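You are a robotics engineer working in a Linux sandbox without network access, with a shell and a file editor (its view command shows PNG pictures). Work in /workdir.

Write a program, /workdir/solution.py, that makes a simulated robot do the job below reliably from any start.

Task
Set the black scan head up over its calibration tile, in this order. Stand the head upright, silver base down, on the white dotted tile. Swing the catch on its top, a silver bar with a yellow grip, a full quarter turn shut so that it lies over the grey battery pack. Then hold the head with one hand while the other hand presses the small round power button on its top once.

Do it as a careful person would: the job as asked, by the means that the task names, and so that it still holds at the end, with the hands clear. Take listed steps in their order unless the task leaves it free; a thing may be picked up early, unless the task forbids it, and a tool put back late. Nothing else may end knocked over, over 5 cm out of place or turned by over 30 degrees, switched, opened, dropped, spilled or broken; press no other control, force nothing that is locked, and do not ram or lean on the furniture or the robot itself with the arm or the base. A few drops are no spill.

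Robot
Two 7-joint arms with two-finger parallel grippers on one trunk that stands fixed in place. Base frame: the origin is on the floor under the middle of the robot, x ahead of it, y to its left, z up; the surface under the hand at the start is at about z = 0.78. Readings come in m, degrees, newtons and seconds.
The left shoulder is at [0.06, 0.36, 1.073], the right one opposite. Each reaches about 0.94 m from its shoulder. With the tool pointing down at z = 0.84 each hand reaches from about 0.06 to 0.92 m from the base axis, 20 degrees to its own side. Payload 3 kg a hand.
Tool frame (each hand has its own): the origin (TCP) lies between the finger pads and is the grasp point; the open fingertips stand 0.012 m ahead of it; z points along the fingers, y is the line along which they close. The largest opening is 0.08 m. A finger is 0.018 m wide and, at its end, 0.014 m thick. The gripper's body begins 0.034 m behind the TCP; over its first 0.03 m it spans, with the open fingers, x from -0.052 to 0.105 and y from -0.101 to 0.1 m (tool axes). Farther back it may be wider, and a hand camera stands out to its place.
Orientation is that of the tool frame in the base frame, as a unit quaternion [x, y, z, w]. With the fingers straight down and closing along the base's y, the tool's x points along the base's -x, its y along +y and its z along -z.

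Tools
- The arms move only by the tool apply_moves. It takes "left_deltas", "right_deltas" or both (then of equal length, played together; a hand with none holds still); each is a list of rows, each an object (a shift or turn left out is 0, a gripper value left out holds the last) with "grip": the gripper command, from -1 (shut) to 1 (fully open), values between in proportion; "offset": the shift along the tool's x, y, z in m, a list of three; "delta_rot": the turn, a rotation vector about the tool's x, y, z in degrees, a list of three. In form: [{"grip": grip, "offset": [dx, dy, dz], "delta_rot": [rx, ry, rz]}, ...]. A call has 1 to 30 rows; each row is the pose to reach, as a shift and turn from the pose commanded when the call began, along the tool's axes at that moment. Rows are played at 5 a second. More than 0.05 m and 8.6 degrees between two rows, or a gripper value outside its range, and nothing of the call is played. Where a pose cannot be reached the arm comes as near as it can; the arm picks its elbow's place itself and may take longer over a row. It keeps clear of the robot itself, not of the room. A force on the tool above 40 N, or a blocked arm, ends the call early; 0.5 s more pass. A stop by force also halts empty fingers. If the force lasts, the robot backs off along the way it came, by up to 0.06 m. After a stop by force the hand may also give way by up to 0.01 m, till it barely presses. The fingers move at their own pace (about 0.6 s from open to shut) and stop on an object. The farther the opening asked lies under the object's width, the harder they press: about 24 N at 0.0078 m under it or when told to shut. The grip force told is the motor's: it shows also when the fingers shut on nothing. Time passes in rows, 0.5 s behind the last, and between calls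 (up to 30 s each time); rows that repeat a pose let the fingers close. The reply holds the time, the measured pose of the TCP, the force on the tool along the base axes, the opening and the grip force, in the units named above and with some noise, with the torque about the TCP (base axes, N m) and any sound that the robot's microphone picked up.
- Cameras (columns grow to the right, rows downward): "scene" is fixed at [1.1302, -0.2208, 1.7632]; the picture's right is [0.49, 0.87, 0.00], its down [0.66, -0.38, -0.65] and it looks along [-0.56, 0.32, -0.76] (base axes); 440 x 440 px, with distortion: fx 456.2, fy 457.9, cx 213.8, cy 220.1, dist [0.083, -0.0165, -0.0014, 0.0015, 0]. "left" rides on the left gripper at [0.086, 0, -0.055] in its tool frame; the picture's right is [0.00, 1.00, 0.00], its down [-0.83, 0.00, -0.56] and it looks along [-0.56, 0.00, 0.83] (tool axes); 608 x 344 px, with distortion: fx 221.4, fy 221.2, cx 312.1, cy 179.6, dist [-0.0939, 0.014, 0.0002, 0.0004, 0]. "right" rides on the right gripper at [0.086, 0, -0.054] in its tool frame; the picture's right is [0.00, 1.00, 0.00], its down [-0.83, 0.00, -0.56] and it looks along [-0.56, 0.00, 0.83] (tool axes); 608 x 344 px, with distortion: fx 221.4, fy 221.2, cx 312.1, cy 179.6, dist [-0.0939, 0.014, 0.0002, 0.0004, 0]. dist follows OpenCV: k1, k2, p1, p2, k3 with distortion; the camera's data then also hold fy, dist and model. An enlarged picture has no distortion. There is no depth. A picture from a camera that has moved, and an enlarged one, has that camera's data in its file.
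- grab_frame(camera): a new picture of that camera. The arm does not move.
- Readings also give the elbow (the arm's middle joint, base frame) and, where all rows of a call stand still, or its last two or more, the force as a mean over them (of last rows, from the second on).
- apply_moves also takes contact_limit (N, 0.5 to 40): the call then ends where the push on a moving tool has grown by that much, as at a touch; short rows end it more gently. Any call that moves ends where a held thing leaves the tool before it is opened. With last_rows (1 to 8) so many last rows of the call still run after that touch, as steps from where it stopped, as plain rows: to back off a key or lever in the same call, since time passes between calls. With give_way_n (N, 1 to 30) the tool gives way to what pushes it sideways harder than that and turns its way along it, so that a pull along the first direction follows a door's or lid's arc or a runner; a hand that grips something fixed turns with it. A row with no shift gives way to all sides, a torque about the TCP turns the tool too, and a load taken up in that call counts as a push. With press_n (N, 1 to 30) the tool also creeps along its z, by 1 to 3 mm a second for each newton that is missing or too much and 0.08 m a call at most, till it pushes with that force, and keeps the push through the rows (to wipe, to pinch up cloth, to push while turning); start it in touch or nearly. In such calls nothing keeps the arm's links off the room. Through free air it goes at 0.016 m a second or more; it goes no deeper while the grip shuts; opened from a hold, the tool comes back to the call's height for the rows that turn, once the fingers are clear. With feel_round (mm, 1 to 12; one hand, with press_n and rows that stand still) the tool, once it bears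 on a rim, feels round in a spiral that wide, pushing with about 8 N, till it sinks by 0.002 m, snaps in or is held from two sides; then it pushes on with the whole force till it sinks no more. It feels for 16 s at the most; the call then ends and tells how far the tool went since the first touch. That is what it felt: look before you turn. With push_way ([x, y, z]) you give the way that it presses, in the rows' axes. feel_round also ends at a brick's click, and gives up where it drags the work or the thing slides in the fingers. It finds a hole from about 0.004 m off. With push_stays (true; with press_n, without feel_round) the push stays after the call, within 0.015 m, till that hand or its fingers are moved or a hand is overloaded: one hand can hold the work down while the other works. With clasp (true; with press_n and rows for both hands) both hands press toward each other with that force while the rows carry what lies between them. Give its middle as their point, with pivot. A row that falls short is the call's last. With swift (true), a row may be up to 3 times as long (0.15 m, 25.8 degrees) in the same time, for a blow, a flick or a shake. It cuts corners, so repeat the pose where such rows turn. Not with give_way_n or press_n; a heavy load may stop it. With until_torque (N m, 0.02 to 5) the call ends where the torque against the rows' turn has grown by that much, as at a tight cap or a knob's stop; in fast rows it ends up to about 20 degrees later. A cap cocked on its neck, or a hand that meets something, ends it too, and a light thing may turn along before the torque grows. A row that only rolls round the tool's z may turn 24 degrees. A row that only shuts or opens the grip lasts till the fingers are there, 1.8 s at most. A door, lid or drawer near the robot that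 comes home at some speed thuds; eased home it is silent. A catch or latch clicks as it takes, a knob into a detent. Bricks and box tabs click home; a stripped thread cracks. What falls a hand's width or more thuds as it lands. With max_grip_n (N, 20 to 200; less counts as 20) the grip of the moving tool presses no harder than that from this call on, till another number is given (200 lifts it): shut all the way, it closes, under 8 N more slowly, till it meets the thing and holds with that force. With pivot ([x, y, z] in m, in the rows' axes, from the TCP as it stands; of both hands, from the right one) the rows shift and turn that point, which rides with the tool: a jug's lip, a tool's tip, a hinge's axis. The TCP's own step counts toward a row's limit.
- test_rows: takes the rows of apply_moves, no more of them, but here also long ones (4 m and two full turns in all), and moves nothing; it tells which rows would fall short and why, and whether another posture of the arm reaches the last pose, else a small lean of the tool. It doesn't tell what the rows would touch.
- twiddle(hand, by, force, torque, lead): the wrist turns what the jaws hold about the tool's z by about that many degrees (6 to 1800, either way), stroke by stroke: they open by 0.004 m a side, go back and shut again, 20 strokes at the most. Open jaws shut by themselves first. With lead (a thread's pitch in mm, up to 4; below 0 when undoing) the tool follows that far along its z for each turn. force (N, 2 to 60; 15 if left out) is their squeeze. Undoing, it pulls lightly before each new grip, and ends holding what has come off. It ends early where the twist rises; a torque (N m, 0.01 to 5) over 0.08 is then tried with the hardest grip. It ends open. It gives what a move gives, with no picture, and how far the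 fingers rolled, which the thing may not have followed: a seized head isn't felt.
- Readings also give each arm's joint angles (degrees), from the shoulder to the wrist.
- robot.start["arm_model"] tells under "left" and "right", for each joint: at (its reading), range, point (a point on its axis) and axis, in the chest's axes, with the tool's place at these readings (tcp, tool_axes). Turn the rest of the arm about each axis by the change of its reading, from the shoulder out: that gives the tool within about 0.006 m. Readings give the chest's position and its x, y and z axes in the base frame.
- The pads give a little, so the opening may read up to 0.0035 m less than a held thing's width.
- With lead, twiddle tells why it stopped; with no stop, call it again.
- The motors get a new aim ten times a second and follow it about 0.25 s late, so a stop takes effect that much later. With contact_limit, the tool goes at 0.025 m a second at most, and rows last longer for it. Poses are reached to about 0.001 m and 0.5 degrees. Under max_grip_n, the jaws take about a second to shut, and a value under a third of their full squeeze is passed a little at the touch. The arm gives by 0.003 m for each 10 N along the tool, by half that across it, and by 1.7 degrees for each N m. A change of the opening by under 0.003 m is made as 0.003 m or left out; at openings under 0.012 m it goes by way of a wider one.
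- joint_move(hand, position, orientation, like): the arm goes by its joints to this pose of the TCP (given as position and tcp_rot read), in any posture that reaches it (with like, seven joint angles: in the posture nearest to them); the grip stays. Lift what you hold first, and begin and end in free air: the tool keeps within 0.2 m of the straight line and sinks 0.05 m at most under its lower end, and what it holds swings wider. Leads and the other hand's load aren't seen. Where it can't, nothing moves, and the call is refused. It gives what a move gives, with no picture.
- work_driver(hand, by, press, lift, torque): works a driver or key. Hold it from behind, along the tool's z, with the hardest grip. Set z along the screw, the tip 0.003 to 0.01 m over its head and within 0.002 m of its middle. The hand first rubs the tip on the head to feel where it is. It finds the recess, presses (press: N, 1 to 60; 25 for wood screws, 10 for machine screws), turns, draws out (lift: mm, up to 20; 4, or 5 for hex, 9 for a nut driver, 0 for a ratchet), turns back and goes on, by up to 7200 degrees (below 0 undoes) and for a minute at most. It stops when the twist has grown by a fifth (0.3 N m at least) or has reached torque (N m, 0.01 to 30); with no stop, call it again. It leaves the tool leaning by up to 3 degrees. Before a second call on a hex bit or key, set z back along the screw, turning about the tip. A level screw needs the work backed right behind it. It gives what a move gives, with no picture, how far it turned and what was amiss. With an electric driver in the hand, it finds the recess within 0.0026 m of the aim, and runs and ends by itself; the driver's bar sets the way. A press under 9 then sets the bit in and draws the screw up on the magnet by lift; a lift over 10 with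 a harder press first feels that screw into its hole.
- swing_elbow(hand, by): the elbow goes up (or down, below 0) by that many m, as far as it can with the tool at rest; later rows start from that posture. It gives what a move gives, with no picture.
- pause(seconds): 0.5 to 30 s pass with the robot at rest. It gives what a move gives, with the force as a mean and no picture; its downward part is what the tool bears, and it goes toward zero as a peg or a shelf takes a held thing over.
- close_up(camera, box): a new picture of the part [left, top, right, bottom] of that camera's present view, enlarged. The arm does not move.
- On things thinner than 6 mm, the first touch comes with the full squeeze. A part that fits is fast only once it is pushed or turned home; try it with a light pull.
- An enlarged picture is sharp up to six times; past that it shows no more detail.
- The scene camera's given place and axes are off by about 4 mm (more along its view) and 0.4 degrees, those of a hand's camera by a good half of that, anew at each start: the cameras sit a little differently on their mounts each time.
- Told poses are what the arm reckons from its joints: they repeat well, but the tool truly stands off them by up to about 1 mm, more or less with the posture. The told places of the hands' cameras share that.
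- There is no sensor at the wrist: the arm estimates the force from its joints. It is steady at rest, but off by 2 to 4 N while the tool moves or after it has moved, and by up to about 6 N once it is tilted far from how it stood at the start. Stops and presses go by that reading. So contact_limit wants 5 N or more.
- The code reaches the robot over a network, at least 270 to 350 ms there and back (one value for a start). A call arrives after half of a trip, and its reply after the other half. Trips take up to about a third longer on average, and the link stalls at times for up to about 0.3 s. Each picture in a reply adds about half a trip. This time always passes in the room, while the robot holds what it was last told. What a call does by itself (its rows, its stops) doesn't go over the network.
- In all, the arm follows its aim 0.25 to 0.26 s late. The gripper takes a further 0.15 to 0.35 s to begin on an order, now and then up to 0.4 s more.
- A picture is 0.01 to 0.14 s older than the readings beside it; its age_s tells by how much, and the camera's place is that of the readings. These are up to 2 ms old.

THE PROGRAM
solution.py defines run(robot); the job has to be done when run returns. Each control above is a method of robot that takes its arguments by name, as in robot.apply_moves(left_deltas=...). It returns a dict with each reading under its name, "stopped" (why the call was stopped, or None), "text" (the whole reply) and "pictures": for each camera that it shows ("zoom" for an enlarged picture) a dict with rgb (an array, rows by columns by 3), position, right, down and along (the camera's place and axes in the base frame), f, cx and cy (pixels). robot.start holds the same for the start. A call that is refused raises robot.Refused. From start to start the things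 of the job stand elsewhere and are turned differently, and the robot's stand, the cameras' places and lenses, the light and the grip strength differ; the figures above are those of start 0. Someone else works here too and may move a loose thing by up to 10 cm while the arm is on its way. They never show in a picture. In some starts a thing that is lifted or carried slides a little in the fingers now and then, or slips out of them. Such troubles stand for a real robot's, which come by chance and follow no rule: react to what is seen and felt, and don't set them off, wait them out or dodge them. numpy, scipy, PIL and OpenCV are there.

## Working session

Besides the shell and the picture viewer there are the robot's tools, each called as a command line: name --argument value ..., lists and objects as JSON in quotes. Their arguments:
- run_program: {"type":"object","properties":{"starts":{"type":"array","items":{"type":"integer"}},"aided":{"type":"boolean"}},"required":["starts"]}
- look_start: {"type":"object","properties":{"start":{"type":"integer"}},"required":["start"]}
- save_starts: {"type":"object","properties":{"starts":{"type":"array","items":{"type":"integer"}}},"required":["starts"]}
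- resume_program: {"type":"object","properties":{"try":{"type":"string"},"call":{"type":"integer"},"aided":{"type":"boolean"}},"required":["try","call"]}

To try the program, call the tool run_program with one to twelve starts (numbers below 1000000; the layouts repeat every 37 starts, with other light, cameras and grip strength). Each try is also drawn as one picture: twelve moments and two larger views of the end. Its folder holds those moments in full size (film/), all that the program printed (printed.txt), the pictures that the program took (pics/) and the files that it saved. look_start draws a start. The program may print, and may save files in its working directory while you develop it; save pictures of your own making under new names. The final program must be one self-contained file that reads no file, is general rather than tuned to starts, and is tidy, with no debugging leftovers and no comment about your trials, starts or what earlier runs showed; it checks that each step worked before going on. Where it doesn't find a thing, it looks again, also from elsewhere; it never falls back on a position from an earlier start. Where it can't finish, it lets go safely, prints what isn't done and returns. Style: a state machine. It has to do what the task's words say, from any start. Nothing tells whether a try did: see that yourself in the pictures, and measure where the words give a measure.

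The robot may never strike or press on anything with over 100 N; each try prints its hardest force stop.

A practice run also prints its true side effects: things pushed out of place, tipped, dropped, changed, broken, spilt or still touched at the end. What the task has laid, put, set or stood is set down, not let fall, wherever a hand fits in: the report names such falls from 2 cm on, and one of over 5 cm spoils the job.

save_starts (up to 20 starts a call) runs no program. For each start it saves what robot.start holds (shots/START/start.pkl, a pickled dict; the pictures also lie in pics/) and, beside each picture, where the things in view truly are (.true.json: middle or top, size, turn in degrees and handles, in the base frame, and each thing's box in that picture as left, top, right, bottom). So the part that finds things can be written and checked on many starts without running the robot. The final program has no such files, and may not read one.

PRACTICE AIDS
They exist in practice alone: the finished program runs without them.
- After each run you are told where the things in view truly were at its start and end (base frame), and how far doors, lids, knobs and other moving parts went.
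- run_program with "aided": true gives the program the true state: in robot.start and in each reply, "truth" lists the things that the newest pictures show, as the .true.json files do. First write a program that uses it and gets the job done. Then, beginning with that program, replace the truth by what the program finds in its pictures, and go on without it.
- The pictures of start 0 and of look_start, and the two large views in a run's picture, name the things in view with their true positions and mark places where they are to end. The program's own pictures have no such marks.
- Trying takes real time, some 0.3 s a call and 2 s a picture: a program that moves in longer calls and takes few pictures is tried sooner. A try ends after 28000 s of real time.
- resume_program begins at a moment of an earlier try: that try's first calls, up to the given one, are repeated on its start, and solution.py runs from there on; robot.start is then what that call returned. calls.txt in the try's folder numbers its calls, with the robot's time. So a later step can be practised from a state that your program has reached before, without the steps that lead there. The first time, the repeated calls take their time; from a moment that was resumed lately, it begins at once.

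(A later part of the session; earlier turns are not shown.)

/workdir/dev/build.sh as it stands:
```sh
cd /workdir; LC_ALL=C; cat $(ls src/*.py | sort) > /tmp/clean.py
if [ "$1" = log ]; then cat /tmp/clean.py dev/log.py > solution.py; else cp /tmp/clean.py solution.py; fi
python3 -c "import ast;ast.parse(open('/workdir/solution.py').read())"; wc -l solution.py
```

```bash
cd /workdir; cat src/f_job.py
```

```text
# ---------------------------------------------------------------- the job

class Job:
    """The state machine. Each state does one step, looks at the result and returns the next state."""
    MAX_STATES, MAX_TROUBLES = 120, 16

    def __init__(self, robot):
        self.robot, self.hands = robot, Hands(robot)
        self.eyes = Eyes(robot, self.hands)
        self.arms = {hand: Arm(hand, robot.start) for hand in HANDS}
        self.planner = self.plan = self.way = self.carrier = self.grip = None
        self.head = self.tile = self.home = self.first_home = None
        self.angle, self.tile_distance = 90.0, np.inf
        self.head_known = self.tile_known = self.home_fixed = False
        self.lit = self.lit_before_press = None
        self.latched = self.pressed = False

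    def run(self):
        state, troubles = self.survey, 0
        for _ in range(self.MAX_STATES):
            try:
                self.way = None
                state = state()
            except (Trouble, self.robot.Refused) as trouble:
                print(f"{state.__name__}: {trouble}")
                troubles += 1
                slipped = self.carrier and not self.hands.holds_body(self.carrier)
                if self.way and not slipped:
                    self.planner.failures.append(self.way)
                state = self.recover if troubles < self.MAX_TROUBLES else None
            if state is None:
                break
        self.leave()

    # ------------------------------------------------------------ what is known

    def on_tile(self):
        return self.head[2, 3] > BENCH_Z + TILE_HEIGHT / 2 and tilt_of(self.head) < LEANING

    def stands_well(self):
        return self.on_tile() and apart(self.head, self.tile) < 0.015

    def note_head(self, seen):
        """Take a sighting of the head in. Its catch counts as shut only once it has been turned home."""
        self.head, self.head_known = seen.pose, True
        if seen.distance < CLOSE and self.tile is not None and self.on_tile():
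            self.tile_known = apart(self.head, self.tile) < TILE_HALF
        self.latched = self.latched and seen.angle < NEARLY_SHUT
        self.angle = 0.0 if self.latched else max(seen.angle, 2.0)
        self.lit = self.lit if seen.lit is None else seen.lit
        if self.lit_before_press is not None and self.lit != self.lit_before_press:
            self.pressed = True

    def note_tile(self, seen):
        """Take a sighting of the tile in, unless a nearer one still holds. Tells whether it has moved."""
        shifted = self.tile_known and apart(seen.pose, self.tile) > 0.008 + 0.012 * (seen.distance + self.tile_distance)
        if shifted or not self.tile_known or seen.distance < self.tile_distance:
            self.tile, self.tile_distance, self.tile_known = seen.pose, seen.distance, True
            self.home = self.home if self.home_fixed else self.tile
            self.first_home = self.tile if self.first_home is None else self.first_home
        return shifted

    def sight_head(self, hand):
        """Look at the head from close by; it must be about where it was thought to be."""
        thought = self.head
        seen = self.eyes.head(hand, self.eyes.view(hand), (thought[:3, 3], 0.15), thought, self.angle)
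        if seen is None:
            self.head_known = False
            raise Trouble("the head is not to be seen where it should be")
        self.note_head(seen)
        change = inverse(thought) @ self.head
        if np.hypot(*change[:2, 3]) > 0.025 or abs(change[2, 3]) > 0.01 or abs(yaw_of(change)) > 8:
            raise Trouble("the head stands elsewhere than it was thought to")

    def tile_has_moved(self, cameras):
        """Look for the tile with one camera after the other; None if none sees it."""
        for camera in cameras:
            seen = self.eyes.tile(camera, self.eyes.view(camera), (self.tile[:3, 3], 0.15), self.tile)
            if seen:
                return self.note_tile(seen)
        return None

    def sight_tile(self, hand):
        """Look at the tile from close by; it must be about where it was thought to be."""
        shifted = self.tile_has_moved([hand])
        self.tile_known = shifted is not None
        if shifted is not False:
            self.plan = None
            raise Trouble("the tile lies elsewhere than it was thought to")

    # ------------------------------------------------------------ parts of steps

    def make_room(self, way):
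        """Swing the other hand to where it is clear of the way and watches the tile."""
        other = other_than(way.hand)
        parking = self.planner.park(other, self.tile, way)
        if parking and abs(parking.poses[0] - self.hands.aim[other]).max() > 0.1:
            self.hands.swing(other, parking.poses[0], parking.posture)

    def rest(self, hand):
        """Swing the hand high up to its own side, unless it is still at work."""
        if self.hands.is_aloft(hand):
            way = self.arms[hand].rest()
            self.hands.swing(hand, way.poses[0], way.posture)

    def begin(self, way):
        """Bring the hand to the start of its way, and have the robot test the rest."""
        if self.hands.is_aloft(other_than(way.hand)):
            self.make_room(way)
        self.way = way
        self.hands.swing(way.hand, way.poses[0], way.posture)
        self.hands.test(way.hand, way.poses[1:])
        return way.hand

    def take_hold(self, hand, look, grip):
        """Come to the head, looking twice on the way, and shut the fingers on its body."""
        self.hands.go(hand, [look], grip=1)
        self.sight_head(hand)
        self.hands.go(hand, [backed(self.head @ grip, 0.05)], 0.12)
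        self.sight_head(hand)
        self.head_known = False
        self.hands.go(hand, [backed(self.head @ grip, 0.045)], 0.05)
        self.hands.edge_up(hand, self.head @ grip)
        self.hands.grip(hand, BODY_SQUEEZE)
        self.check_hold(hand)

    def check_hold(self, hand):
        if not self.hands.holds_body(hand):
            raise Trouble("the head is not in the fingers")

    def regard_grip(self, hand):
        """See how the carried head hangs in the fingers. Gives the hand's pose in the frame of the righted head."""
        self.check_hold(hand)
        now = self.hands.pose(hand)
        head = held_head(self.eyes.view(hand), now @ inverse(CARRY_GRIP), self.angle)
        if head is not None:
            self.grip = inverse(head) @ now
        return inverse(righted(now @ inverse(self.grip))) @ now

    def convey(self, hand, heads):
        """Carry the head through the poses as it hangs; to right it in the air would make it slide."""
        hanging = self.regard_grip(hand)
        if self.grip[2, 3] > HIGHEST_GRIP:
            raise Trouble("the head is sliding out of the fingers")
        self.hands.go(hand, [head @ hanging for head in heads[1:]], CARRY_SPEED)

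    def near_tile(self, hand, heads):
        """Carry the head through the poses to short of the tile, and back out of its way if it has been moved."""
        self.convey(hand, heads)
        shifted = self.tile_has_moved([hand, other_than(hand), "scene"])
        if shifted is None:
            self.rest(other_than(hand))
            shifted = self.tile_has_moved(["scene", other_than(hand)])
        if shifted:
            self.plan, back, hanging = None, heads[::-1], self.regard_grip(hand)
            while len(back) > 1 and apart(back[-2], self.tile) > 0.14:
                back.pop()
            self.hands.go(hand, [head @ hanging for head in back], CARRY_SPEED)
            raise Trouble("the tile has been moved")

    def lower(self, hand):
        """Go down until the carried head's weight is borne from below."""
        hands = self.hands
        hands.feel(hand, [at_height(hands.aim[hand], BENCH_Z + CARRY_GRIP[2, 3] - 0.006)], 0.02, contact_limit=10)
        hands.feel(hand, [raised(hands.aim[hand], -0.002)], 0.02)

    def set_down(self, hand):
        """Lower the carried head, right it on the edge that lands first, and open the fingers."""
        self.lower(hand)
        self.regard_grip(hand)
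        head = self.hands.aim[hand] @ inverse(self.grip)
        if tilt_of(head) > 2.5:
            self.hands.feel(hand, [righted(head) @ self.grip], 0.03)
            self.lower(hand)
        self.hands.grip(hand, 1)

    def put_by(self, hand):
        """Put the carried head down short of its goal, and on the tile's rim only if it already leans on that."""
        hanging = self.regard_grip(hand)
        head = self.hands.aim[hand] @ inverse(hanging)
        over_rim = abs(abs(placed(inverse(self.tile), head[:3, 3])[:2]).max() - TILE_HALF) < FOOT_HALF + 0.005
        if over_rim and self.grip[0, 3] > FOREMOST_GRIP:
            self.lower(hand)
            self.head = self.hands.aim[hand] @ inverse(self.grip)
            self.hands.grip(hand, 1)
            return
        if over_rim:
            height = max(head[2, 3], BENCH_Z + TILE_HEIGHT + 0.006)
            self.head = level(*self.tile[:2, 3], BENCH_Z + TILE_HEIGHT, yaw_of(head))
            self.hands.feel(hand, [at_height(frame, height) @ hanging for frame in (head, self.head)], CARRY_SPEED)
            self.check_hold(hand)
        self.set_down(hand)

    def draw_out(self, hand, aside=0.0):
        """Draw the carrier's open fingers out from under the catch, and rise if nothing hangs on them."""
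        hands = self.hands
        axes = level(yaw=yaw_of(hands.aim[hand] @ inverse(CARRY_GRIP)))
        for _ in range(3):
            hands.feel(hand, [moved(hands.aim[hand], placed(axes, [0.03, -aside, 0]))], contact_limit=7)
            low = hands.aim[hand]
            if not hands.feel(hand, [moved(low, placed(axes, [0.03, 0, 0.06]))], contact_limit=7):
                self.carrier = None
                return
            hands.feel(hand, [low], 0.05)
        raise Trouble(f"the {hand} hand is caught on the head")

    def let_go(self, hand):
        """Put down what the hand holds, and take the hand up and away."""
        hands = self.hands
        if hands.aim[hand][2, 3] < ABOVE_HEAD - 0.02:
            if hand == self.carrier and hands.holds_body(hand):
                self.put_by(hand)
                self.draw_out(hand)
            elif hand == self.carrier:
                hands.grip(hand, 1)
                self.draw_out(hand, 0.008)
            else:
                if hands.read(hand, "opening") > 0.003:
                    hands.grip(hand, 1)
                back = -hands.aim[hand][:3, 2] * [1, 1, 0]
                back *= 0.06 / max(np.linalg.norm(back), 0.5)
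                hands.feel(hand, [moved(hands.aim[hand], back + [0, 0, 0.035])], 0.08)
            hands.feel(hand, [over(hands.aim[hand])], 0.08)
        self.carrier = None
        if not hands.is_aloft(hand):
            hands.feel(hand, [self.arms[hand].aloft(hands.aim[hand])], grip=1)

    def vantages(self):
        """Pictures from where the cameras are, then from more and more places over the bench."""
        unmoved = self.robot.start if self.hands.reply is self.robot.start else None
        yield [(camera, self.eyes.view(camera, unmoved)) for camera in (*HANDS, "scene")]
        for reach, outward in ((0.36, -20), (0.55, -15), (0.4, 20), (0.25, -45)):
            for hand, arm in self.arms.items():
                heading = outward * np.sign(arm.shoulder[1])
                frame = tool(arm.shoulder + reach * unit(heading) + [0, 0, 0.2], heading, 95, False)
                way = arm.way([frame], [], BOLD)
                if way:
                    self.hands.swing(hand, frame, way.posture)
            yield [(camera, self.eyes.view(camera)) for camera in (*HANDS, "scene")]

    # ------------------------------------------------------------ states

    def survey(self):
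        """Find the tile and the head. The tile cannot be seen while the head stands on it."""
        all_views, tile_seen = [], False
        for views in self.vantages():
            all_views += views
            for camera, view in views:
                if not (tile_seen and camera == "scene"):
                    seen = self.eyes.tile(camera, view, WORK_AREA, None)
                    tile_seen = tile_seen or bool(seen)
                    if seen:
                        self.note_tile(seen)
            heights = (BENCH_Z,) if tile_seen else (BENCH_Z, BENCH_Z + TILE_HEIGHT)
            for camera, view in views:
                if not self.head_known:
                    seen = self.eyes.head(camera, view, WORK_AREA, self.head, self.angle, heights)
                    if seen:
                        self.note_head(seen)
            if self.head_known and self.tile is not None and (tile_seen or apart(self.head, self.tile) < 0.15):
                self.planner = self.planner or Planner(self.arms, Bench(all_views, self.head, self.tile))
                return self.decide if self.tile_known else self.uncover_tile
        print("Not found:", "the tile" if self.head_known else "the head, standing upright")
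        return None

    def decide(self):
        """Choose the next step from how things stand."""
        planner = self.planner
        if not (planner and self.head_known and self.tile_known):
            self.plan = self.plan if self.tile_known else None
            return self.survey
        if self.stands_well():
            if self.latched and self.pressed:
                return self.push_tile if apart(self.tile, self.home) > LEEWAY + 0.005 else None
            if planner.will_do(self.tile, self.home, self.head, self.angle):
                return self.press_button if self.latched else self.shut_catch
            self.plan = None
        homes = [self.home, self.first_home] if apart(self.home, self.first_home) > 0.025 else [self.home]
        self.plan = (self.plan and planner.keep_to(self.plan, self.head, self.tile, self.home, self.angle)
                     or planner.choose(self.head, self.tile, homes, self.angle))
        if self.plan is None:
            print("The arms cannot reach the head and the tile as the job needs.")
            return None
        if self.plan.home is not self.home:
            self.home, self.home_fixed = self.plan.home, True
        steps = {"carry": self.carry_head, "slide": self.slide_head, "drag": self.drag_tile}
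        return steps[self.plan.way.choice["step"]]

    def uncover_tile(self):
        """Take the head well away when the tile is hidden and its place is in doubt."""
        self.plan = self.planner.aside(self.head, self.tile)
        return self.plan and self.carry_head

    def carry_head(self):
        """Lift the head a little, and stand it on the tile or at a stop on the bench."""
        way, hands = self.plan.way, self.hands
        hand, goal = self.begin(way), way.choice["goal"]
        on_tile = goal[2, 3] > BENCH_Z + TILE_HEIGHT / 2
        place = inverse(self.tile) @ goal
        self.take_hold(hand, way.poses[1], CARRY_GRIP)
        self.carrier, self.grip = hand, CARRY_GRIP
        start, end = at_height(level(*self.head[:3, 3], yaw_of(self.head)), CARRY_Z), at_height(goal, CARRY_Z)
        turn = way.choice["turn"] + wrap(yaw_of(end) - yaw_of(start) - way.choice["turn"])
        hands.go(hand, [raised(hands.aim[hand], CARRY_Z - self.head[2, 3])], 0.05)
        if on_tile and not self.on_tile():
            share = max(1 - 0.19 / max(apart(start, end), MM), 0)
            short = level(*(start[:3, 3] * (1 - share) + end[:3, 3] * share), yaw_of(start) + turn * share)
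            self.near_tile(hand, glide(start, short, turn * share))
            start, end, turn = short, at_height(self.tile @ place, CARRY_Z), turn * (1 - share)
        self.convey(hand, glide(start, end, turn))
        hands.go(hand, [end @ self.regard_grip(hand)], CARRY_SPEED)
        self.head = at_height(end, goal[2, 3])
        self.tile_known &= not on_tile
        self.set_down(hand)
        self.draw_out(hand)
        hands.go(hand, [backed(self.head @ CARRY_GRIP, 0.12)], 0.1)
        return self.review(way)

    def slide_head(self):
        """Draw the head over the bench by its pack end, when its button end is out of reach."""
        way, hands = self.plan.way, self.hands
        hand, goal, grip = self.begin(way), way.choice["goal"], way.choice["grip"]
        self.take_hold(hand, way.poses[1], grip)
        hands.go(hand, [frame @ grip for frame in glide(self.head, goal)[1:]], 0.05)
        hands.grip(hand, 1)
        self.head = goal
        hands.go(hand, way.poses[-3:-1], 0.1)
        return self.review(way)

    def drag_tile(self):
        """Draw the bare tile closer under the fingertips."""
        way, hands = self.plan.way, self.hands
        hand, goal, touch = self.begin(way), way.choice["goal"], way.choice["touch"]
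        hands.go(hand, [way.poses[1]], grip=1)
        self.sight_tile(hand)
        hands.go(hand, [raised(self.tile @ touch, 0.06)], 0.12)
        self.sight_tile(hand)
        hands.go(hand, [raised(self.tile @ touch, 0.02)], 0.05, grip=way.choice["spread"])
        self.tile_known = False
        if not hands.feel(hand, [raised(self.tile @ touch, -0.008)], 0.02, contact_limit=7):
            raise Trouble("the fingers did not meet the tile")
        self.home_fixed = True
        down = {"press_n": 15, "push_way": (-hands.aim[hand][2, :3]).tolist()}
        hands.play(hand, [hands.aim[hand]] * 4, **down)
        for frame in glide(self.tile, goal)[1:]:
            hands.go(hand, [at_height(frame @ touch, hands.aim[hand][2, 3])], 0.05, **down)
            if hands.aim[hand][2, 3] < (frame @ touch)[2, 3] - TILE_HEIGHT / 2:
                raise Trouble("the fingers slid off the tile")
        self.tile = goal
        hands.go(hand, [raised(hands.aim[hand], 0.025)], 0.05)
        hands.go(hand, [way.poses[-2]], grip=1)
        if self.tile_has_moved([hand]) is None:
            raise Trouble("the tile is not to be seen after it was drawn")
        hands.go(hand, [way.poses[-1]])
        return self.decide

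    def shut_catch(self):
        """Take the yellow grip between the fingers and turn it about the catch's pivot."""
        way, hands = self.planner.catch(self.head, self.angle, BOLD), self.hands
        hand = self.begin(way)
        hands.go(hand, [way.poses[1]], grip=-0.2)
        self.sight_head(hand)
        _, *turning, away = catch_poses(self.head, self.angle, way.choice["grip"])
        self.head_known = False
        hands.go(hand, [backed(turning[0], 0.03)], 0.12)
        hands.edge_up(hand, turning[0])
        if not 0.004 < hands.grip(hand, -1) < 0.014:
            raise Trouble("the catch's grip is not in the fingers")
        clicks = hands.clicks
        hands.go(hand, turning[1:], 0.06)
        hands.grip(hand, -0.2)
        self.latched = hands.clicks > clicks or self.angle < NEARLY_SHUT
        hands.go(hand, [away], 0.1)
        return self.review(way)

    def press_button(self):
        """Hold the head by its pack end, and press the button with the other hand's fingertips."""
        _, hold, press = self.planner.press(self.head, BOLD)
        hands, holder = self.hands, self.begin(hold)
        self.take_hold(holder, hold.poses[1], hold.choice["grip"])
        if self.latched and self.stands_well() and not self.pressed:
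            presser = self.begin(press)
            wait, hover, pressed = press_poses(self.head, press.choice["press"])
            hands.go(presser, [wait], grip=-1)
            hands.go(presser, [hover], 0.08)
            self.check_hold(holder)
            self.lit_before_press, clicks = self.lit, hands.clicks
            for push in (10, 7):
                if not self.pressed:
                    hands.feel(presser, [pressed], 0.0075, contact_limit=push)
                    self.pressed = hands.clicks > clicks
            hands.go(presser, [hover, wait, press.poses[-1]], 0.12)
            hands.grip(presser, 1)
            self.make_room(hold)
        hands.grip(holder, 1)
        hands.go(holder, hold_poses(self.head, hold.choice["grip"])[1::-1], 0.1)
        return self.review(hold)

    def push_tile(self):
        """Push the tile back to where it lay, with the head on it."""
        way, hands = self.planner.push(self.tile, self.home, self.head, BOLD), self.hands
        if way is None:
            return None
        hand = self.begin(way)
        hands.go(hand, way.poses[1:3], 0.12, grip=0.5)
        hands.edge_up(hand, way.poses[3])
        riding, self.head_known = inverse(self.head) @ self.tile, False
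        hands.go(hand, way.poses[4:8], 0.04)
        shove = way.choice["goal"] @ inverse(way.choice["side"])
        self.tile, self.head = shove @ self.tile, shove @ self.head
        hands.go(hand, way.poses[8:], 0.12)
        if self.survey() is None:
            return None
        if self.on_tile():
            self.tile, self.tile_known = self.head @ riding, True
        return self.decide

    def review(self, way):
        """See what a step has done to the head, and rise."""
        self.sight_head(way.hand)
        self.hands.go(way.hand, way.poses[-1:], grip=1)
        return self.decide

    def recover(self):
        """Get the hands clear after trouble, and go on from what is known or can be seen."""
        for hand in sorted((hand for hand in HANDS if not self.hands.is_aloft(hand)), key=self.hands.holds_body):
            self.rest(other_than(hand))
            self.let_go(hand)
        return self.decide

    def leave(self):
        """Let go of everything and tell what is not done."""
        try:
            self.recover()
        except (Trouble, self.robot.Refused) as trouble:
            print(f"The hands may not be clear: {trouble}")
        stands = self.head_known and self.tile is not None and self.stands_well()
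        in_place = self.tile is None or (apart(self.tile, self.home) < 0.05
                                         and abs(wrap(yaw_of(self.tile) - yaw_of(self.home))) < 30)
        for done, what in ((stands, "the head stands on the tile"), (self.latched, "the catch is shut"),
                           (self.pressed, "the power button was pressed"), (in_place, "the tile is in its place")):
            print("Done:" if done else "NOT done:", what)


def run(robot):
    Job(robot).run()
```

```bash
cd /workdir; cat src/d_plan.py; cat dev/log.py dev/lib.py dev/ed.py
```

```text
# ---------------------------------------------------------------- ways of doing each step

CARRY_GRIP = tool(np.array([10, 0, 129.5]) * MM, 180, 60, True)
HIGHEST_GRIP, FOREMOST_GRIP = 142 * MM, 35 * MM
CARRY_Z = BENCH_Z + 28 * MM
CARRY_SPEED = 0.035  # slow, so that the hand does not drag the head along if that slips out
BODY_SQUEEZE = 0.45  # holds the body with full force, but is too wide to seize the pack
ABOVE_HEAD = BENCH_Z + 0.235
HOLD_GRIPS = [tool(np.array([-65, 0, 124]) * MM, 0, pitch, True) for pitch in (20, 35, 50)]
HOLD_LOOK = tool(np.array([-110, 0, 225]) * MM, 0, 45, True)
CATCH_GRIPS = [tool(np.array([-6, 0, 195]) * MM, heading, pitch, True)
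               for heading in (0, 180) for pitch in (105, 90, 75, 60, 45)]
CATCH_OVERSHOOT = 2.5
NEARLY_SHUT = 12
PUSHER = tool(np.array([-63, 0, 18]) * MM, 0, 57, False)
PUSH_RADIUS = 0.15
FLATTEST_DRAG = 46  # flatter fingers touch with their smooth sides instead of their pads
LEEWAY, TURN_LEEWAY = 0.036, 15
CAREFUL, FAIR, BOLD = 1.0, 0.6, 0.25


def backed(frame, distance):
    return frame @ pose((0, 0, -distance))


def over(frame):
    """The pose lifted so far that the hand is above a head, wherever that stands."""
    return raised(frame, max(ABOVE_HEAD - frame[2, 3], 0))


def tip_at(point, heading, pitch, camera_up):
    """The tool pose with the lower edge of the fingertips on a point."""
    return tool(point, heading, pitch, camera_up) @ pose(np.array([9 if camera_up else -9, 0, -12]) * MM)


# The fingers lie flat and press with their smooth sides; under their rubber pads the button may switch twice.
PRESS_SLANTS = ((40, True), (40, False), (30, True), (30, False), (20, True))
PRESS_POSES = [press for press in (tip_at(BUTTON, heading, *slant) for heading in range(90, 271, 30)
                                   for slant in PRESS_SLANTS) if gap_to_head(hand_balls(press), np.eye(4)) > 12 * MM]


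def easiest(ways):
    return min((way for way in ways if way), key=lambda way: way.cost, default=None)


def carry_poses(start, goal, turn):
    """Look, grip, lift and carry, set down, draw back, look."""
    carried = [frame @ CARRY_GRIP for frame in glide(at_height(start, CARRY_Z), at_height(goal, CARRY_Z), turn)]
    return [backed(start @ CARRY_GRIP, 0.12), start @ CARRY_GRIP, *carried, goal @ CARRY_GRIP,
            goal @ moved(CARRY_GRIP, [0.06, 0, 0.035]), backed(goal @ CARRY_GRIP, 0.12)]


def slide_poses(start, goal, grip):
    """Look, come near, grip the pack end, slide the head over the bench, draw back, look."""
    return [*hold_poses(start, grip), *[frame @ grip for frame in glide(start, goal)[1:-1]],
            *hold_poses(goal, grip)[::-1]]


def catch_poses(head, angle, grip):
    """Look, straddle the yellow grip, turn it shut, draw back."""
    turning = [catch_frame(head, part) @ grip for part in np.linspace(angle, -CATCH_OVERSHOOT, 9)]
    return [raised(backed(turning[0], 0.06), 0.04), *turning, raised(backed(turning[-1], 0.06), 0.04)]


def hold_poses(head, grip):
    """Look, come near, grip the pack end."""
    return [head @ HOLD_LOOK, head @ backed(grip, 0.05), head @ grip]


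def press_poses(head, press):
    """Wait, hover, press the button."""
    return [over(head @ backed(press, 0.06)), raised(head @ press, 0.015), raised(head @ press, -0.008)]


def drag_poses(tile, goal, touch):
    """Look, touch the tile, drag it, look."""
    dragged = [frame @ touch for frame in glide(tile, goal)]
    return [over(backed(dragged[0], 0.06)), *dragged, over(backed(dragged[-1], 0.06))]


def curve(turn):
    """Where a pushed tile gets to on the tightest curve that it follows."""
    radius = PUSH_RADIUS * np.sign(turn)
    return level(y=radius, yaw=turn) @ level(y=-radius)


def push_poses(side, length, turn):
    """Look, come down behind a side of the tile, push it straight on and round a curve, draw back, look."""
    behind, track = moved(PUSHER, [-0.03, 0, 0]), [side @ level(length) @ curve(part * turn) for part in (0, 0.5, 1)]
    look = moved(behind, [-0.04, 0, 0])
    return [over(side @ look), raised(side @ behind, 0.03), side @ behind, side @ PUSHER,
            *[frame @ PUSHER for frame in track], raised(track[-1] @ behind, 0.01), over(track[-1] @ look)]


@dataclass
class Plan:
    """Where the tile and the head are to stand, where the tile is to end, and the way of the next step."""
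    tile: np.ndarray
    head: np.ndarray
    home: np.ndarray
    care: float
    cost: float
    way: Way


class Planner:
    """Finds ways for the steps, and a stand for the head at which all of them can be done."""

    def __init__(self, arms, bench):
        self.arms, self.bench = arms, bench
        self.failures = []

    def way(self, hand, poses, heads, care, **choice):
        """A way through the poses that begins and ends aloft, unless its like has failed twice."""
        arm = self.arms[hand]
        poses = [arm.aloft(poses[0]), *poses, arm.aloft(poses[-1])]
        if sum(old.hand == hand and all(abs(old.poses[k] - poses[k]).max() < 0.04 for k in (2, -3))
               for old in self.failures) >= 2:
            return None
        way = arm.way(poses, heads, care)
        neighbour = SHOULDER_BALLS + [*self.arms[other_than(hand)].shoulder, 0]
        if way is None or gap_between(np.vstack(way.balls), neighbour) < 0.01 * care:
            return None
        way.choice = choice
        return way

    def park(self, hand, target, other):
        """A way to a pose from which the hand watches the target, clear of the other hand's way."""
        arm, options = self.arms[hand], []
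        for reach, outward, rise in ((0.36, 0, 0.22), (0.3, 5, 0.36), (0.3, 40, 0.36)):
            position = arm.shoulder + reach * unit(outward * np.sign(arm.shoulder[1])) + [0, 0, rise]
            line = target[:3, 3] - position
            pitch = min(34 + np.degrees(np.arctan2(-line[2], np.hypot(*line[:2]))), 90)
            way = arm.way([tool(position, bearing(line), pitch, False)], [], BOLD)
            if way:
                options.append((min(gap_between(way.balls[0], np.vstack(other.balls)), 0.08), way))
        return best_of(options) if options else None

    def carriers(self, head, care):
        """The hands that can take the head up from a pose, or set it down there."""
        return {hand for hand, arm in self.arms.items()
                if arm.reaches([backed(head @ CARRY_GRIP, 0.12), head @ CARRY_GRIP], care)}

    def can_hold(self, head, care):
        """A quick test of whether one hand reaches the pack end and the other the button."""
        return any(self.arms[presser].spare(head @ PRESS_POSES).max() > 0
                   and any(self.arms[holder].reaches(hold_poses(head, grip), care) for grip in HOLD_GRIPS)
                   for holder, presser in (HANDS, HANDS[::-1]))

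    def carry(self, start, goal, care):
        if not self.bench.is_free(start, goal, 0.03 + 0.04 * care):
            return None
        turn = wrap(yaw_of(goal) - yaw_of(start))
        turns = [turn] if abs(turn) < 100 else [turn, turn - 360 * np.sign(turn)]
        return easiest(self.way(hand, carry_poses(start, goal, turn), glide(start, goal, turn), care,
                                step="carry", goal=goal, turn=turn) for hand in HANDS for turn in turns)

    def slide(self, start, goal, care):
        return easiest(self.way(hand, slide_poses(start, goal, grip), glide(start, goal), care,
                                step="slide", goal=goal, grip=grip) for hand in HANDS for grip in HOLD_GRIPS)

    def catch(self, head, angle, care):
        return easiest(self.way(hand, catch_poses(head, angle, grip), [head], care, grip=grip)
                       for hand in HANDS for grip in CATCH_GRIPS)

    def press(self, head, care):
        """The cost and the ways of the hand that holds and of the hand that presses, or None."""
        pairs = []
        for holder, presser in (HANDS, HANDS[::-1]):
            holds = [self.way(holder, hold_poses(head, grip), [head], care, grip=grip) for grip in HOLD_GRIPS]
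            holds = [hold for hold in holds if hold]
            for press in PRESS_POSES if holds else []:
                way = self.way(presser, press_poses(head, press), [head], care, press=press)
                for hold in holds if way else []:
                    gap = gap_between(hold.balls_at(-2), np.vstack(way.balls))
                    if gap > 0.02 + 0.01 * care:
                        pairs.append((hold.cost + way.cost + 2 * np.exp(-gap / 0.03), hold, way))
        return min(pairs, key=lambda pair: pair[0], default=None)

    def drags(self, tile, goal, care):
        """All ways to drag the tile to a goal, the easiest first; the farthest is first tugged by its corner."""
        nearer, ways = moved(tile, 0.06 * unit(bearing(goal[:3, 3] - tile[:3, 3]))), []
        for hand, arm in self.arms.items():
            ahead = bearing(tile[:3, 3] - arm.shoulder) - yaw_of(tile)
            corner = -0.054 * unit(ahead // 90 * 90 + 45)
            for heading in ahead + np.array([0, -35, 35]):
                for cost, point, pitch, spread, end in ((0.0, 0, 60, 0.3, goal),
                                                        (0.5, -0.025 * unit(heading), FLATTEST_DRAG, 0.3, goal),
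                                                        (2.0, corner, FLATTEST_DRAG, -1, nearer)):
                    touch = tip_at(point + np.array([0, 0, TILE_HEIGHT]), heading, pitch, True)
                    way = self.way(hand, drag_poses(tile, end, touch), [], care,
                                   step="drag", goal=end, touch=touch, spread=spread)
                    if way:
                        way.cost += cost
                        ways.append(way)
        return sorted([way for way in ways if way.choice["goal"] is goal] or ways, key=lambda way: way.cost)

    def push(self, tile, home, head, care):
        """A way to push the tile home by a side along which the head lies, or None.

        The tile only runs square to that side; if it lies turned too far, a last curve turns it back.
        """
        twist = wrap(yaw_of(home) - yaw_of(tile))
        turn = twist - np.clip(twist, -TURN_LEEWAY, TURN_LEEWAY)

        def way_home(side):
            return placed(inverse(side), home[:3, 3]) - curve(turn)[:3, 3]

        side = tile @ level(yaw=90 * round(bearing(placed(inverse(tile), home[:3, 3])) / 90))
        if abs(wrap(yaw_of(head) - yaw_of(side) - 90, 180)) > 12 - 8 * care:
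            return None
        side = side @ level(yaw=np.clip(bearing(way_home(side)), -4, 4))
        ahead, aside, _ = way_home(side)
        if not self.bench.is_free(side, side @ level(-0.095), 0.04 + 0.012 * care):
            return None
        for short in (0, 0.012, 0.024):
            if np.hypot(short, aside) < LEEWAY - 0.01 * care and ahead > short:
                poses, goal = push_poses(side, ahead - short, turn), side @ level(ahead - short) @ curve(turn)
                way = easiest(self.way(hand, poses, [], care, side=side, goal=goal) for hand in HANDS)
                if way:
                    way.cost += 30 * short
                    return way
        return None

    def shut_and_push(self, tile, home, head, angle, care):
        """The cost of shutting the catch at a stand and of pushing the tile home, or None."""
        ways = [self.push(tile, home, head, care)] if apart(tile, home) > LEEWAY else []
        if all(ways) and angle > 0:
            ways.append(self.catch(head, angle, care))
        return sum(way.cost for way in ways) if all(ways) else None

    def will_do(self, tile, home, head, angle):
        """Whether the rest of the job can be done where the head now stands."""
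        return self.shut_and_push(tile, home, head, angle, BOLD) is not None and bool(self.press(head, BOLD))

    def is_sure(self, tile, home, head, angle, care):
        """Whether a stand will still do if the head is set down a little askew, or turns along with its catch."""
        return all(self.will_do(tile, home, head @ level(yaw=stray), angle)
                   for stray in (-CATCH_OVERSHOOT - 4 * care, 3 * care))

    def spots(self, tile, home):
        """Lists of places for the tile, from where it lies to ever farther from home, with their costs."""
        yield 0.0, [tile]
        inward = bearing(sum(arm.shoulder for arm in self.arms.values()) / 2 - home[:3, 3])
        yield 1.0, [moved(home, 0.028 * unit(inward + aside)) for aside in (-50, -25, 0, 25, 50)]
        for cost, turns in ((2.0, (0, -10, 10, -20, 20)), (4.0, (-32, 32, -44, 44))):
            for length in np.arange(0.06, 0.75, 0.03):
                yield cost + 3 * length, [
                    home @ level(yaw=quarter + turn) @ level(length, yaw=-quarter)
                    for turn in turns for quarter in range(0, 360, 90)
                    if abs(wrap(yaw_of(home) + quarter + turn - inward)) < 70]

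    def keep_to(self, plan, head, tile, home, angle):
        """The plan's next step from how things now stand, or None if that has become too hard."""
        spot = tile if apart(tile, plan.tile) < 0.012 else plan.tile
        goal, care = spot @ inverse(plan.tile) @ plan.head, max(0.6 * plan.care, BOLD)
        ways = Search(self, head, tile, care).direct(head, spot, goal)
        if ways and self.is_sure(spot, home, goal, angle, care / 2):
            return Plan(spot, goal, home, plan.care, plan.cost, ways[0])
        return None

    def aside(self, head, tile):
        """A plan that only carries the head well away from where it stands, or None."""
        for care in (CAREFUL, FAIR, BOLD):
            for effort, stop in Search(self, head, tile, care).stops if self.carriers(head, care) else []:
                way = apart(head, stop) > 0.22 and self.carriers(stop, care) and self.carry(head, stop, care)
                if way:
                    return Plan(tile, stop, tile, care, effort, way)
        return None

    def choose(self, head, tile, homes, angle):
        """The plan with the least moving about and the least strain, or None. The tile may end at any home."""
        for care in (CAREFUL, FAIR, BOLD):
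            search = Search(self, head, tile, care)
            for home in homes:
                plan = search.best_plan(home, angle)
                if plan:
                    return plan
        return None


class Search:
    """The search for ways to bring the head and the tile from where they are to a stand."""

    def __init__(self, planner, head, tile, care):
        self.planner, self.head, self.tile, self.care = planner, head, tile, care
        self.known = {}

    def once(self, method, *poses):
        """What a method of the planner gives for these poses, worked out only the first time."""
        key = (method.__name__, np.array(poses).tobytes())
            self.known[key] = method(*poses, self.care)

    def direct(self, head, spot, goal):
        """The ways that drag the tile to its spot, if need be, and carry the head onto it; or None."""
        ways = []
        if spot is not self.tile:
            if gap_to_line(head, self.tile, spot) < 0.135 + 0.015 * self.care:
                return None
            ways.append(next((way for way in self.once(self.planner.drags, self.tile, spot)
                              if gap_to_head(np.vstack(way.balls), head) > 0.02 + 0.015 * self.care), None))
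        if all(ways):
            ways.append(self.planner.carry(head, goal, self.care))
        return ways if all(ways) else None

    @cached_property
    def stops(self):
        """Free poses at which the head may be put by, the handiest first."""
        head, shifts = self.head, grid(*[np.arange(-300, 301, 60)] * 2)
        places = [level(*(head[:2, 3] + shift), BENCH_Z, yaw_of(head)) for shift in shifts]
        stops = [(apart(head, place) + abs(turn) / 700, place @ level(yaw=turn)) for place in places
                 if self.planner.bench.is_bare(head, place, 0.08) for turn in range(-150, 151, 30)]
        return sorted(stops, key=lambda stop: stop[0])

    def by_stop(self, spot, goal):
        """The like, with the head first carried or slid to a stop, to be gripped anew there."""
        planner, head, tile = self.planner, self.head, self.tile
        placers = self.once(planner.carriers, goal)
        found = []
        for effort, stop in self.stops:
            if (gap_to_line(stop, tile, spot) < 0.15 or abs(wrap(yaw_of(goal) - yaw_of(stop))) > 120
                    or not placers & self.once(planner.carriers, stop)):
                continue
            first = self.once(planner.carriers, head) and self.once(planner.carry, head, stop)
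            if (not first and head[2, 3] < BENCH_Z + 0.005
                    and gap_to_line(tile, head, stop) > min(0.13, apart(head, tile) - 0.005)):
                first = self.once(planner.slide, head, stop)
            rest = first and self.direct(stop, spot, goal)
            if rest:
                found.append((1.0 + effort + first.cost + sum(way.cost for way in rest), first))
            if len(found) == 6:
                break
        return min(found, key=lambda route: route[0], default=None)

    def plans(self, spots, home, angle):
        """Plans for the given places of the tile, from the most promising on."""
        planner, trials = self.planner, []
        for spot in spots:
            if spot is not self.tile and not planner.bench.is_bare(self.tile, spot, 0.06):
                continue
            for turn in range(0, 360, 15 if apart(spot, home) < LEEWAY else 90):
                goal = spot @ level(z=TILE_HEIGHT, yaw=turn + CATCH_OVERSHOOT)
                if self.once(planner.carriers, goal) and planner.can_hold(goal, self.care):
                    cost = planner.shut_and_push(spot, home, goal, angle, self.care)
                    if cost is not None:
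                        ways = self.direct(self.head, spot, goal)
                        route = ways and (sum(way.cost for way in ways), ways[0])
                        trials.append((cost + abs(wrap(yaw_of(spot) - yaw_of(home))) / 50, route, spot, goal))
        for cost, route, spot, goal in sorted(trials, key=lambda trial: trial[0] + (trial[1] or [2])[0]):
            pair = planner.press(goal, self.care)
            sure = pair and planner.is_sure(spot, home, goal, angle, self.care)
            route = sure and (route or self.by_stop(spot, goal))
            if route:
                yield Plan(spot, goal, home, self.care, cost + pair[0] + route[0], route[1])

    def best_plan(self, home, angle):
        """The cheapest plan from the nearest places for the tile that allow one, or None."""
        plans, rounds = [], 0
        for cost, spots in self.planner.spots(self.tile, home):
            if plans and (rounds == 2 or cost + 1 > min(plan.cost for plan in plans)):
                break
            rounds += bool(plans)
            for plan in islice(self.plans(spots, home, angle), 2):
                plan.cost += cost
                plans.append(plan)
        return min(plans, key=lambda plan: plan.cost, default=None)


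# ---- dev logging (aided runs only)
import pickle, time
class _Spy:
    def __init__(s,robot): s.r=robot; s.T={}; s.start=robot.start; s.Refused=robot.Refused; s.n=0; s.pics=[]; s.calls=0; s.eat(robot.start)
    def eat(s,r):
        for t in r.get('truth',[]): s.T[t['name']]=t
        if r.get('pictures') and r is not s.start:
            s.n+=1; pickle.dump(r,open('p%03d.pkl'%s.calls,'wb'))
        return r
    def __getattr__(s,n):
        def f(**k):
            s.calls+=1; r=s.eat(getattr(s.r,n)(**k)); s.watch(n,k,r); return r
        return f
    def watch(s,n,k,r):
        if 'left_joint angles' not in r or n=='test_rows': return
        J=s.J; s.raw.write('%d %s %s stopped=%s\n'%(s.calls,n,{a:(len(b) if a.endswith('deltas') else b) for a,b in k.items() if a not in('position','orientation','push_way','like')},r['stopped']))
        for h in HANDS:
            if h+'_deltas' in k or k.get('hand')==h:
                s.raw.write('    %s\n'%[(a,r[h+'_'+a]) for a in ('position','ft_force','opening','grip_force','joint angles')]+''.join('    '+l+'\n' for l in r['text'].splitlines() if l.startswith('heard'))); s.raw.flush()
                arm=J.arms[h]; T=np.eye(4); F=[]
                for j in range(7):
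                    R=Rotation.from_rotvec(arm.axes[j]*np.radians(r[h+'_joint angles'][j]-arm.at[j])).as_matrix(); T=T@pose(arm.points[j]-R@arm.points[j],R); F.append(T)
                e=placed(F[3],arm.elbow); B=np.c_[e+FOREARM_BALLS[:,:2]@[placed(F[4],arm.wrist)-e,F[4][:3,:3]@arm.axes[5]],FOREARM_BALLS[:,2]]
                if J.head is not None and not J.carrier and J.head_known and gap_to_head(B,J.head)<0.03: s.L('  NEAR forearm',h,'%.3f'%gap_to_head(B,J.head))
                if (B[:,2]-B[:,3]).min()<.85: s.L('  LOW forearm',h,'%.3f'%(B[:,2]-B[:,3]).min())
    def H(s):
        h=s.T['black scan head']; return level(*h['centre'][:2],h['foot_top_z'][0],h['yaw'])@level(-.0025)
    def U(s):
        t=s.T['calibration tile']; return level(*t['centre'][:2],.78,t['yaw'])
def _e(A,B):
    D=inverse(B)@A; return '%.0f,%.0f,%.0f %.1f'%(*(D[:3,3]*1e3),yaw_of(D))
def run(robot):
    S=_Spy(robot); aided='truth' in robot.start; log=open('log.txt','w'); t0=time.time()
    def L(*a): print(S.calls,*a,file=log,flush=True)
    J=Job(S); S.J=J; S.L=L; S.raw=open('raw.txt','w'); eh,et=J.eyes.head,J.eyes.tile
    def head(c,*a):
        r=eh(c,*a); L('  head',c,r and ('d%.2f'%r.distance,_e(r.pose,S.H()) if aided else r.pose[:3,3].round(3),'tilt %.0f'%tilt_of(r.pose),r.angle,r.lit),aided and (S.T['black scan head']['tilt'],S.T['pack catch lever']['now'])); return r
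    def tile(c,*a):
        r=et(c,*a); L('  tile',c,r and ('d%.2f'%r.distance,_e(r.pose,S.U()) if aided else r.pose[:3,3].round(3))); return r
    J.eyes.head,J.eyes.tile=head,tile
    rg=J.regard_grip
    def regard(h):
        g=J.grip; r=rg(h); H=J.hands.pose(h)@inverse(J.grip); L('  held',J.grip is not g,(J.grip[:3,3]*1e3).round(1),'tilt %.1f'%tilt_of(H),aided and (_e(H@pose((0,0,.088))@pose((0,0,0),H[:3,:3].T@level(yaw=yaw_of(H))[:3,:3])@pose((0,0,-.088)),S.H()),S.T['black scan head']['tilt']),J.hands.read(h,'grip_force')); return r
    J.regard_grip=regard
    def wrapstate(n):
        f=getattr(J,n)
        def g():
            if n!='decide': L(n,(J.plan.way.hand,J.plan.care) if J.plan and n[:4] in('carr','slid','drag') else '','t=%.0f real %.0f'%(J.hands.reply['clock'],time.time()-t0))
            try: return f()
            except Trouble as e: L('  TROUBLE',e); raise
        g.__name__=n; setattr(J,n,g)
    for n in 'survey decide carry_head slide_head drag_tile shut_catch press_button push_tile recover'.split(): wrapstate(n)
    J.run()
    if aided: L('END head-tile',_e(S.H(),S.U()),'tile-home',_e(S.U(),J.home),'real %.0f'%(time.time()-t0))
import pickle,json,sys,time,glob,os
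exec(''.join(open(f).read() for f in sorted(glob.glob('/workdir/src/*.py'))))
def start(i): return pickle.load(open(f'/workdir/shots/{i}/start.pkl','rb'))
def truth(i):
    T={}
    for c in ['scene','left','right']:
        for t in json.load(open(f'/workdir/shots/{i}/pics/000_{c}.true.json'))['things']: T[t['name']]=t
    h=T['black scan head'];t=T['calibration tile']
    return level(*h['centre'][:2],h['foot_top_z'][0],h['yaw'])@level(-.0025),level(*t['centre'][:2],t['foot_top_z'][0],t['yaw'])
def sub(f,a,b):
    f='/workdir/'+f; s=open(f).read(); assert s.count(a)==1,(f,s.count(a),a); open(f,'w').write(s.replace(a,b))
def between(f,a,b,new):
    f='/workdir/'+f; s=open(f).read(); i=s.index(a); j=s.index(b,i) if b else len(s); open(f,'w').write(s[:i]+new+s[j:])
```

```bash
cd /workdir; sh dev/build.sh log; cp -r src /tmp/src_059
```

```text
1797 solution.py
```

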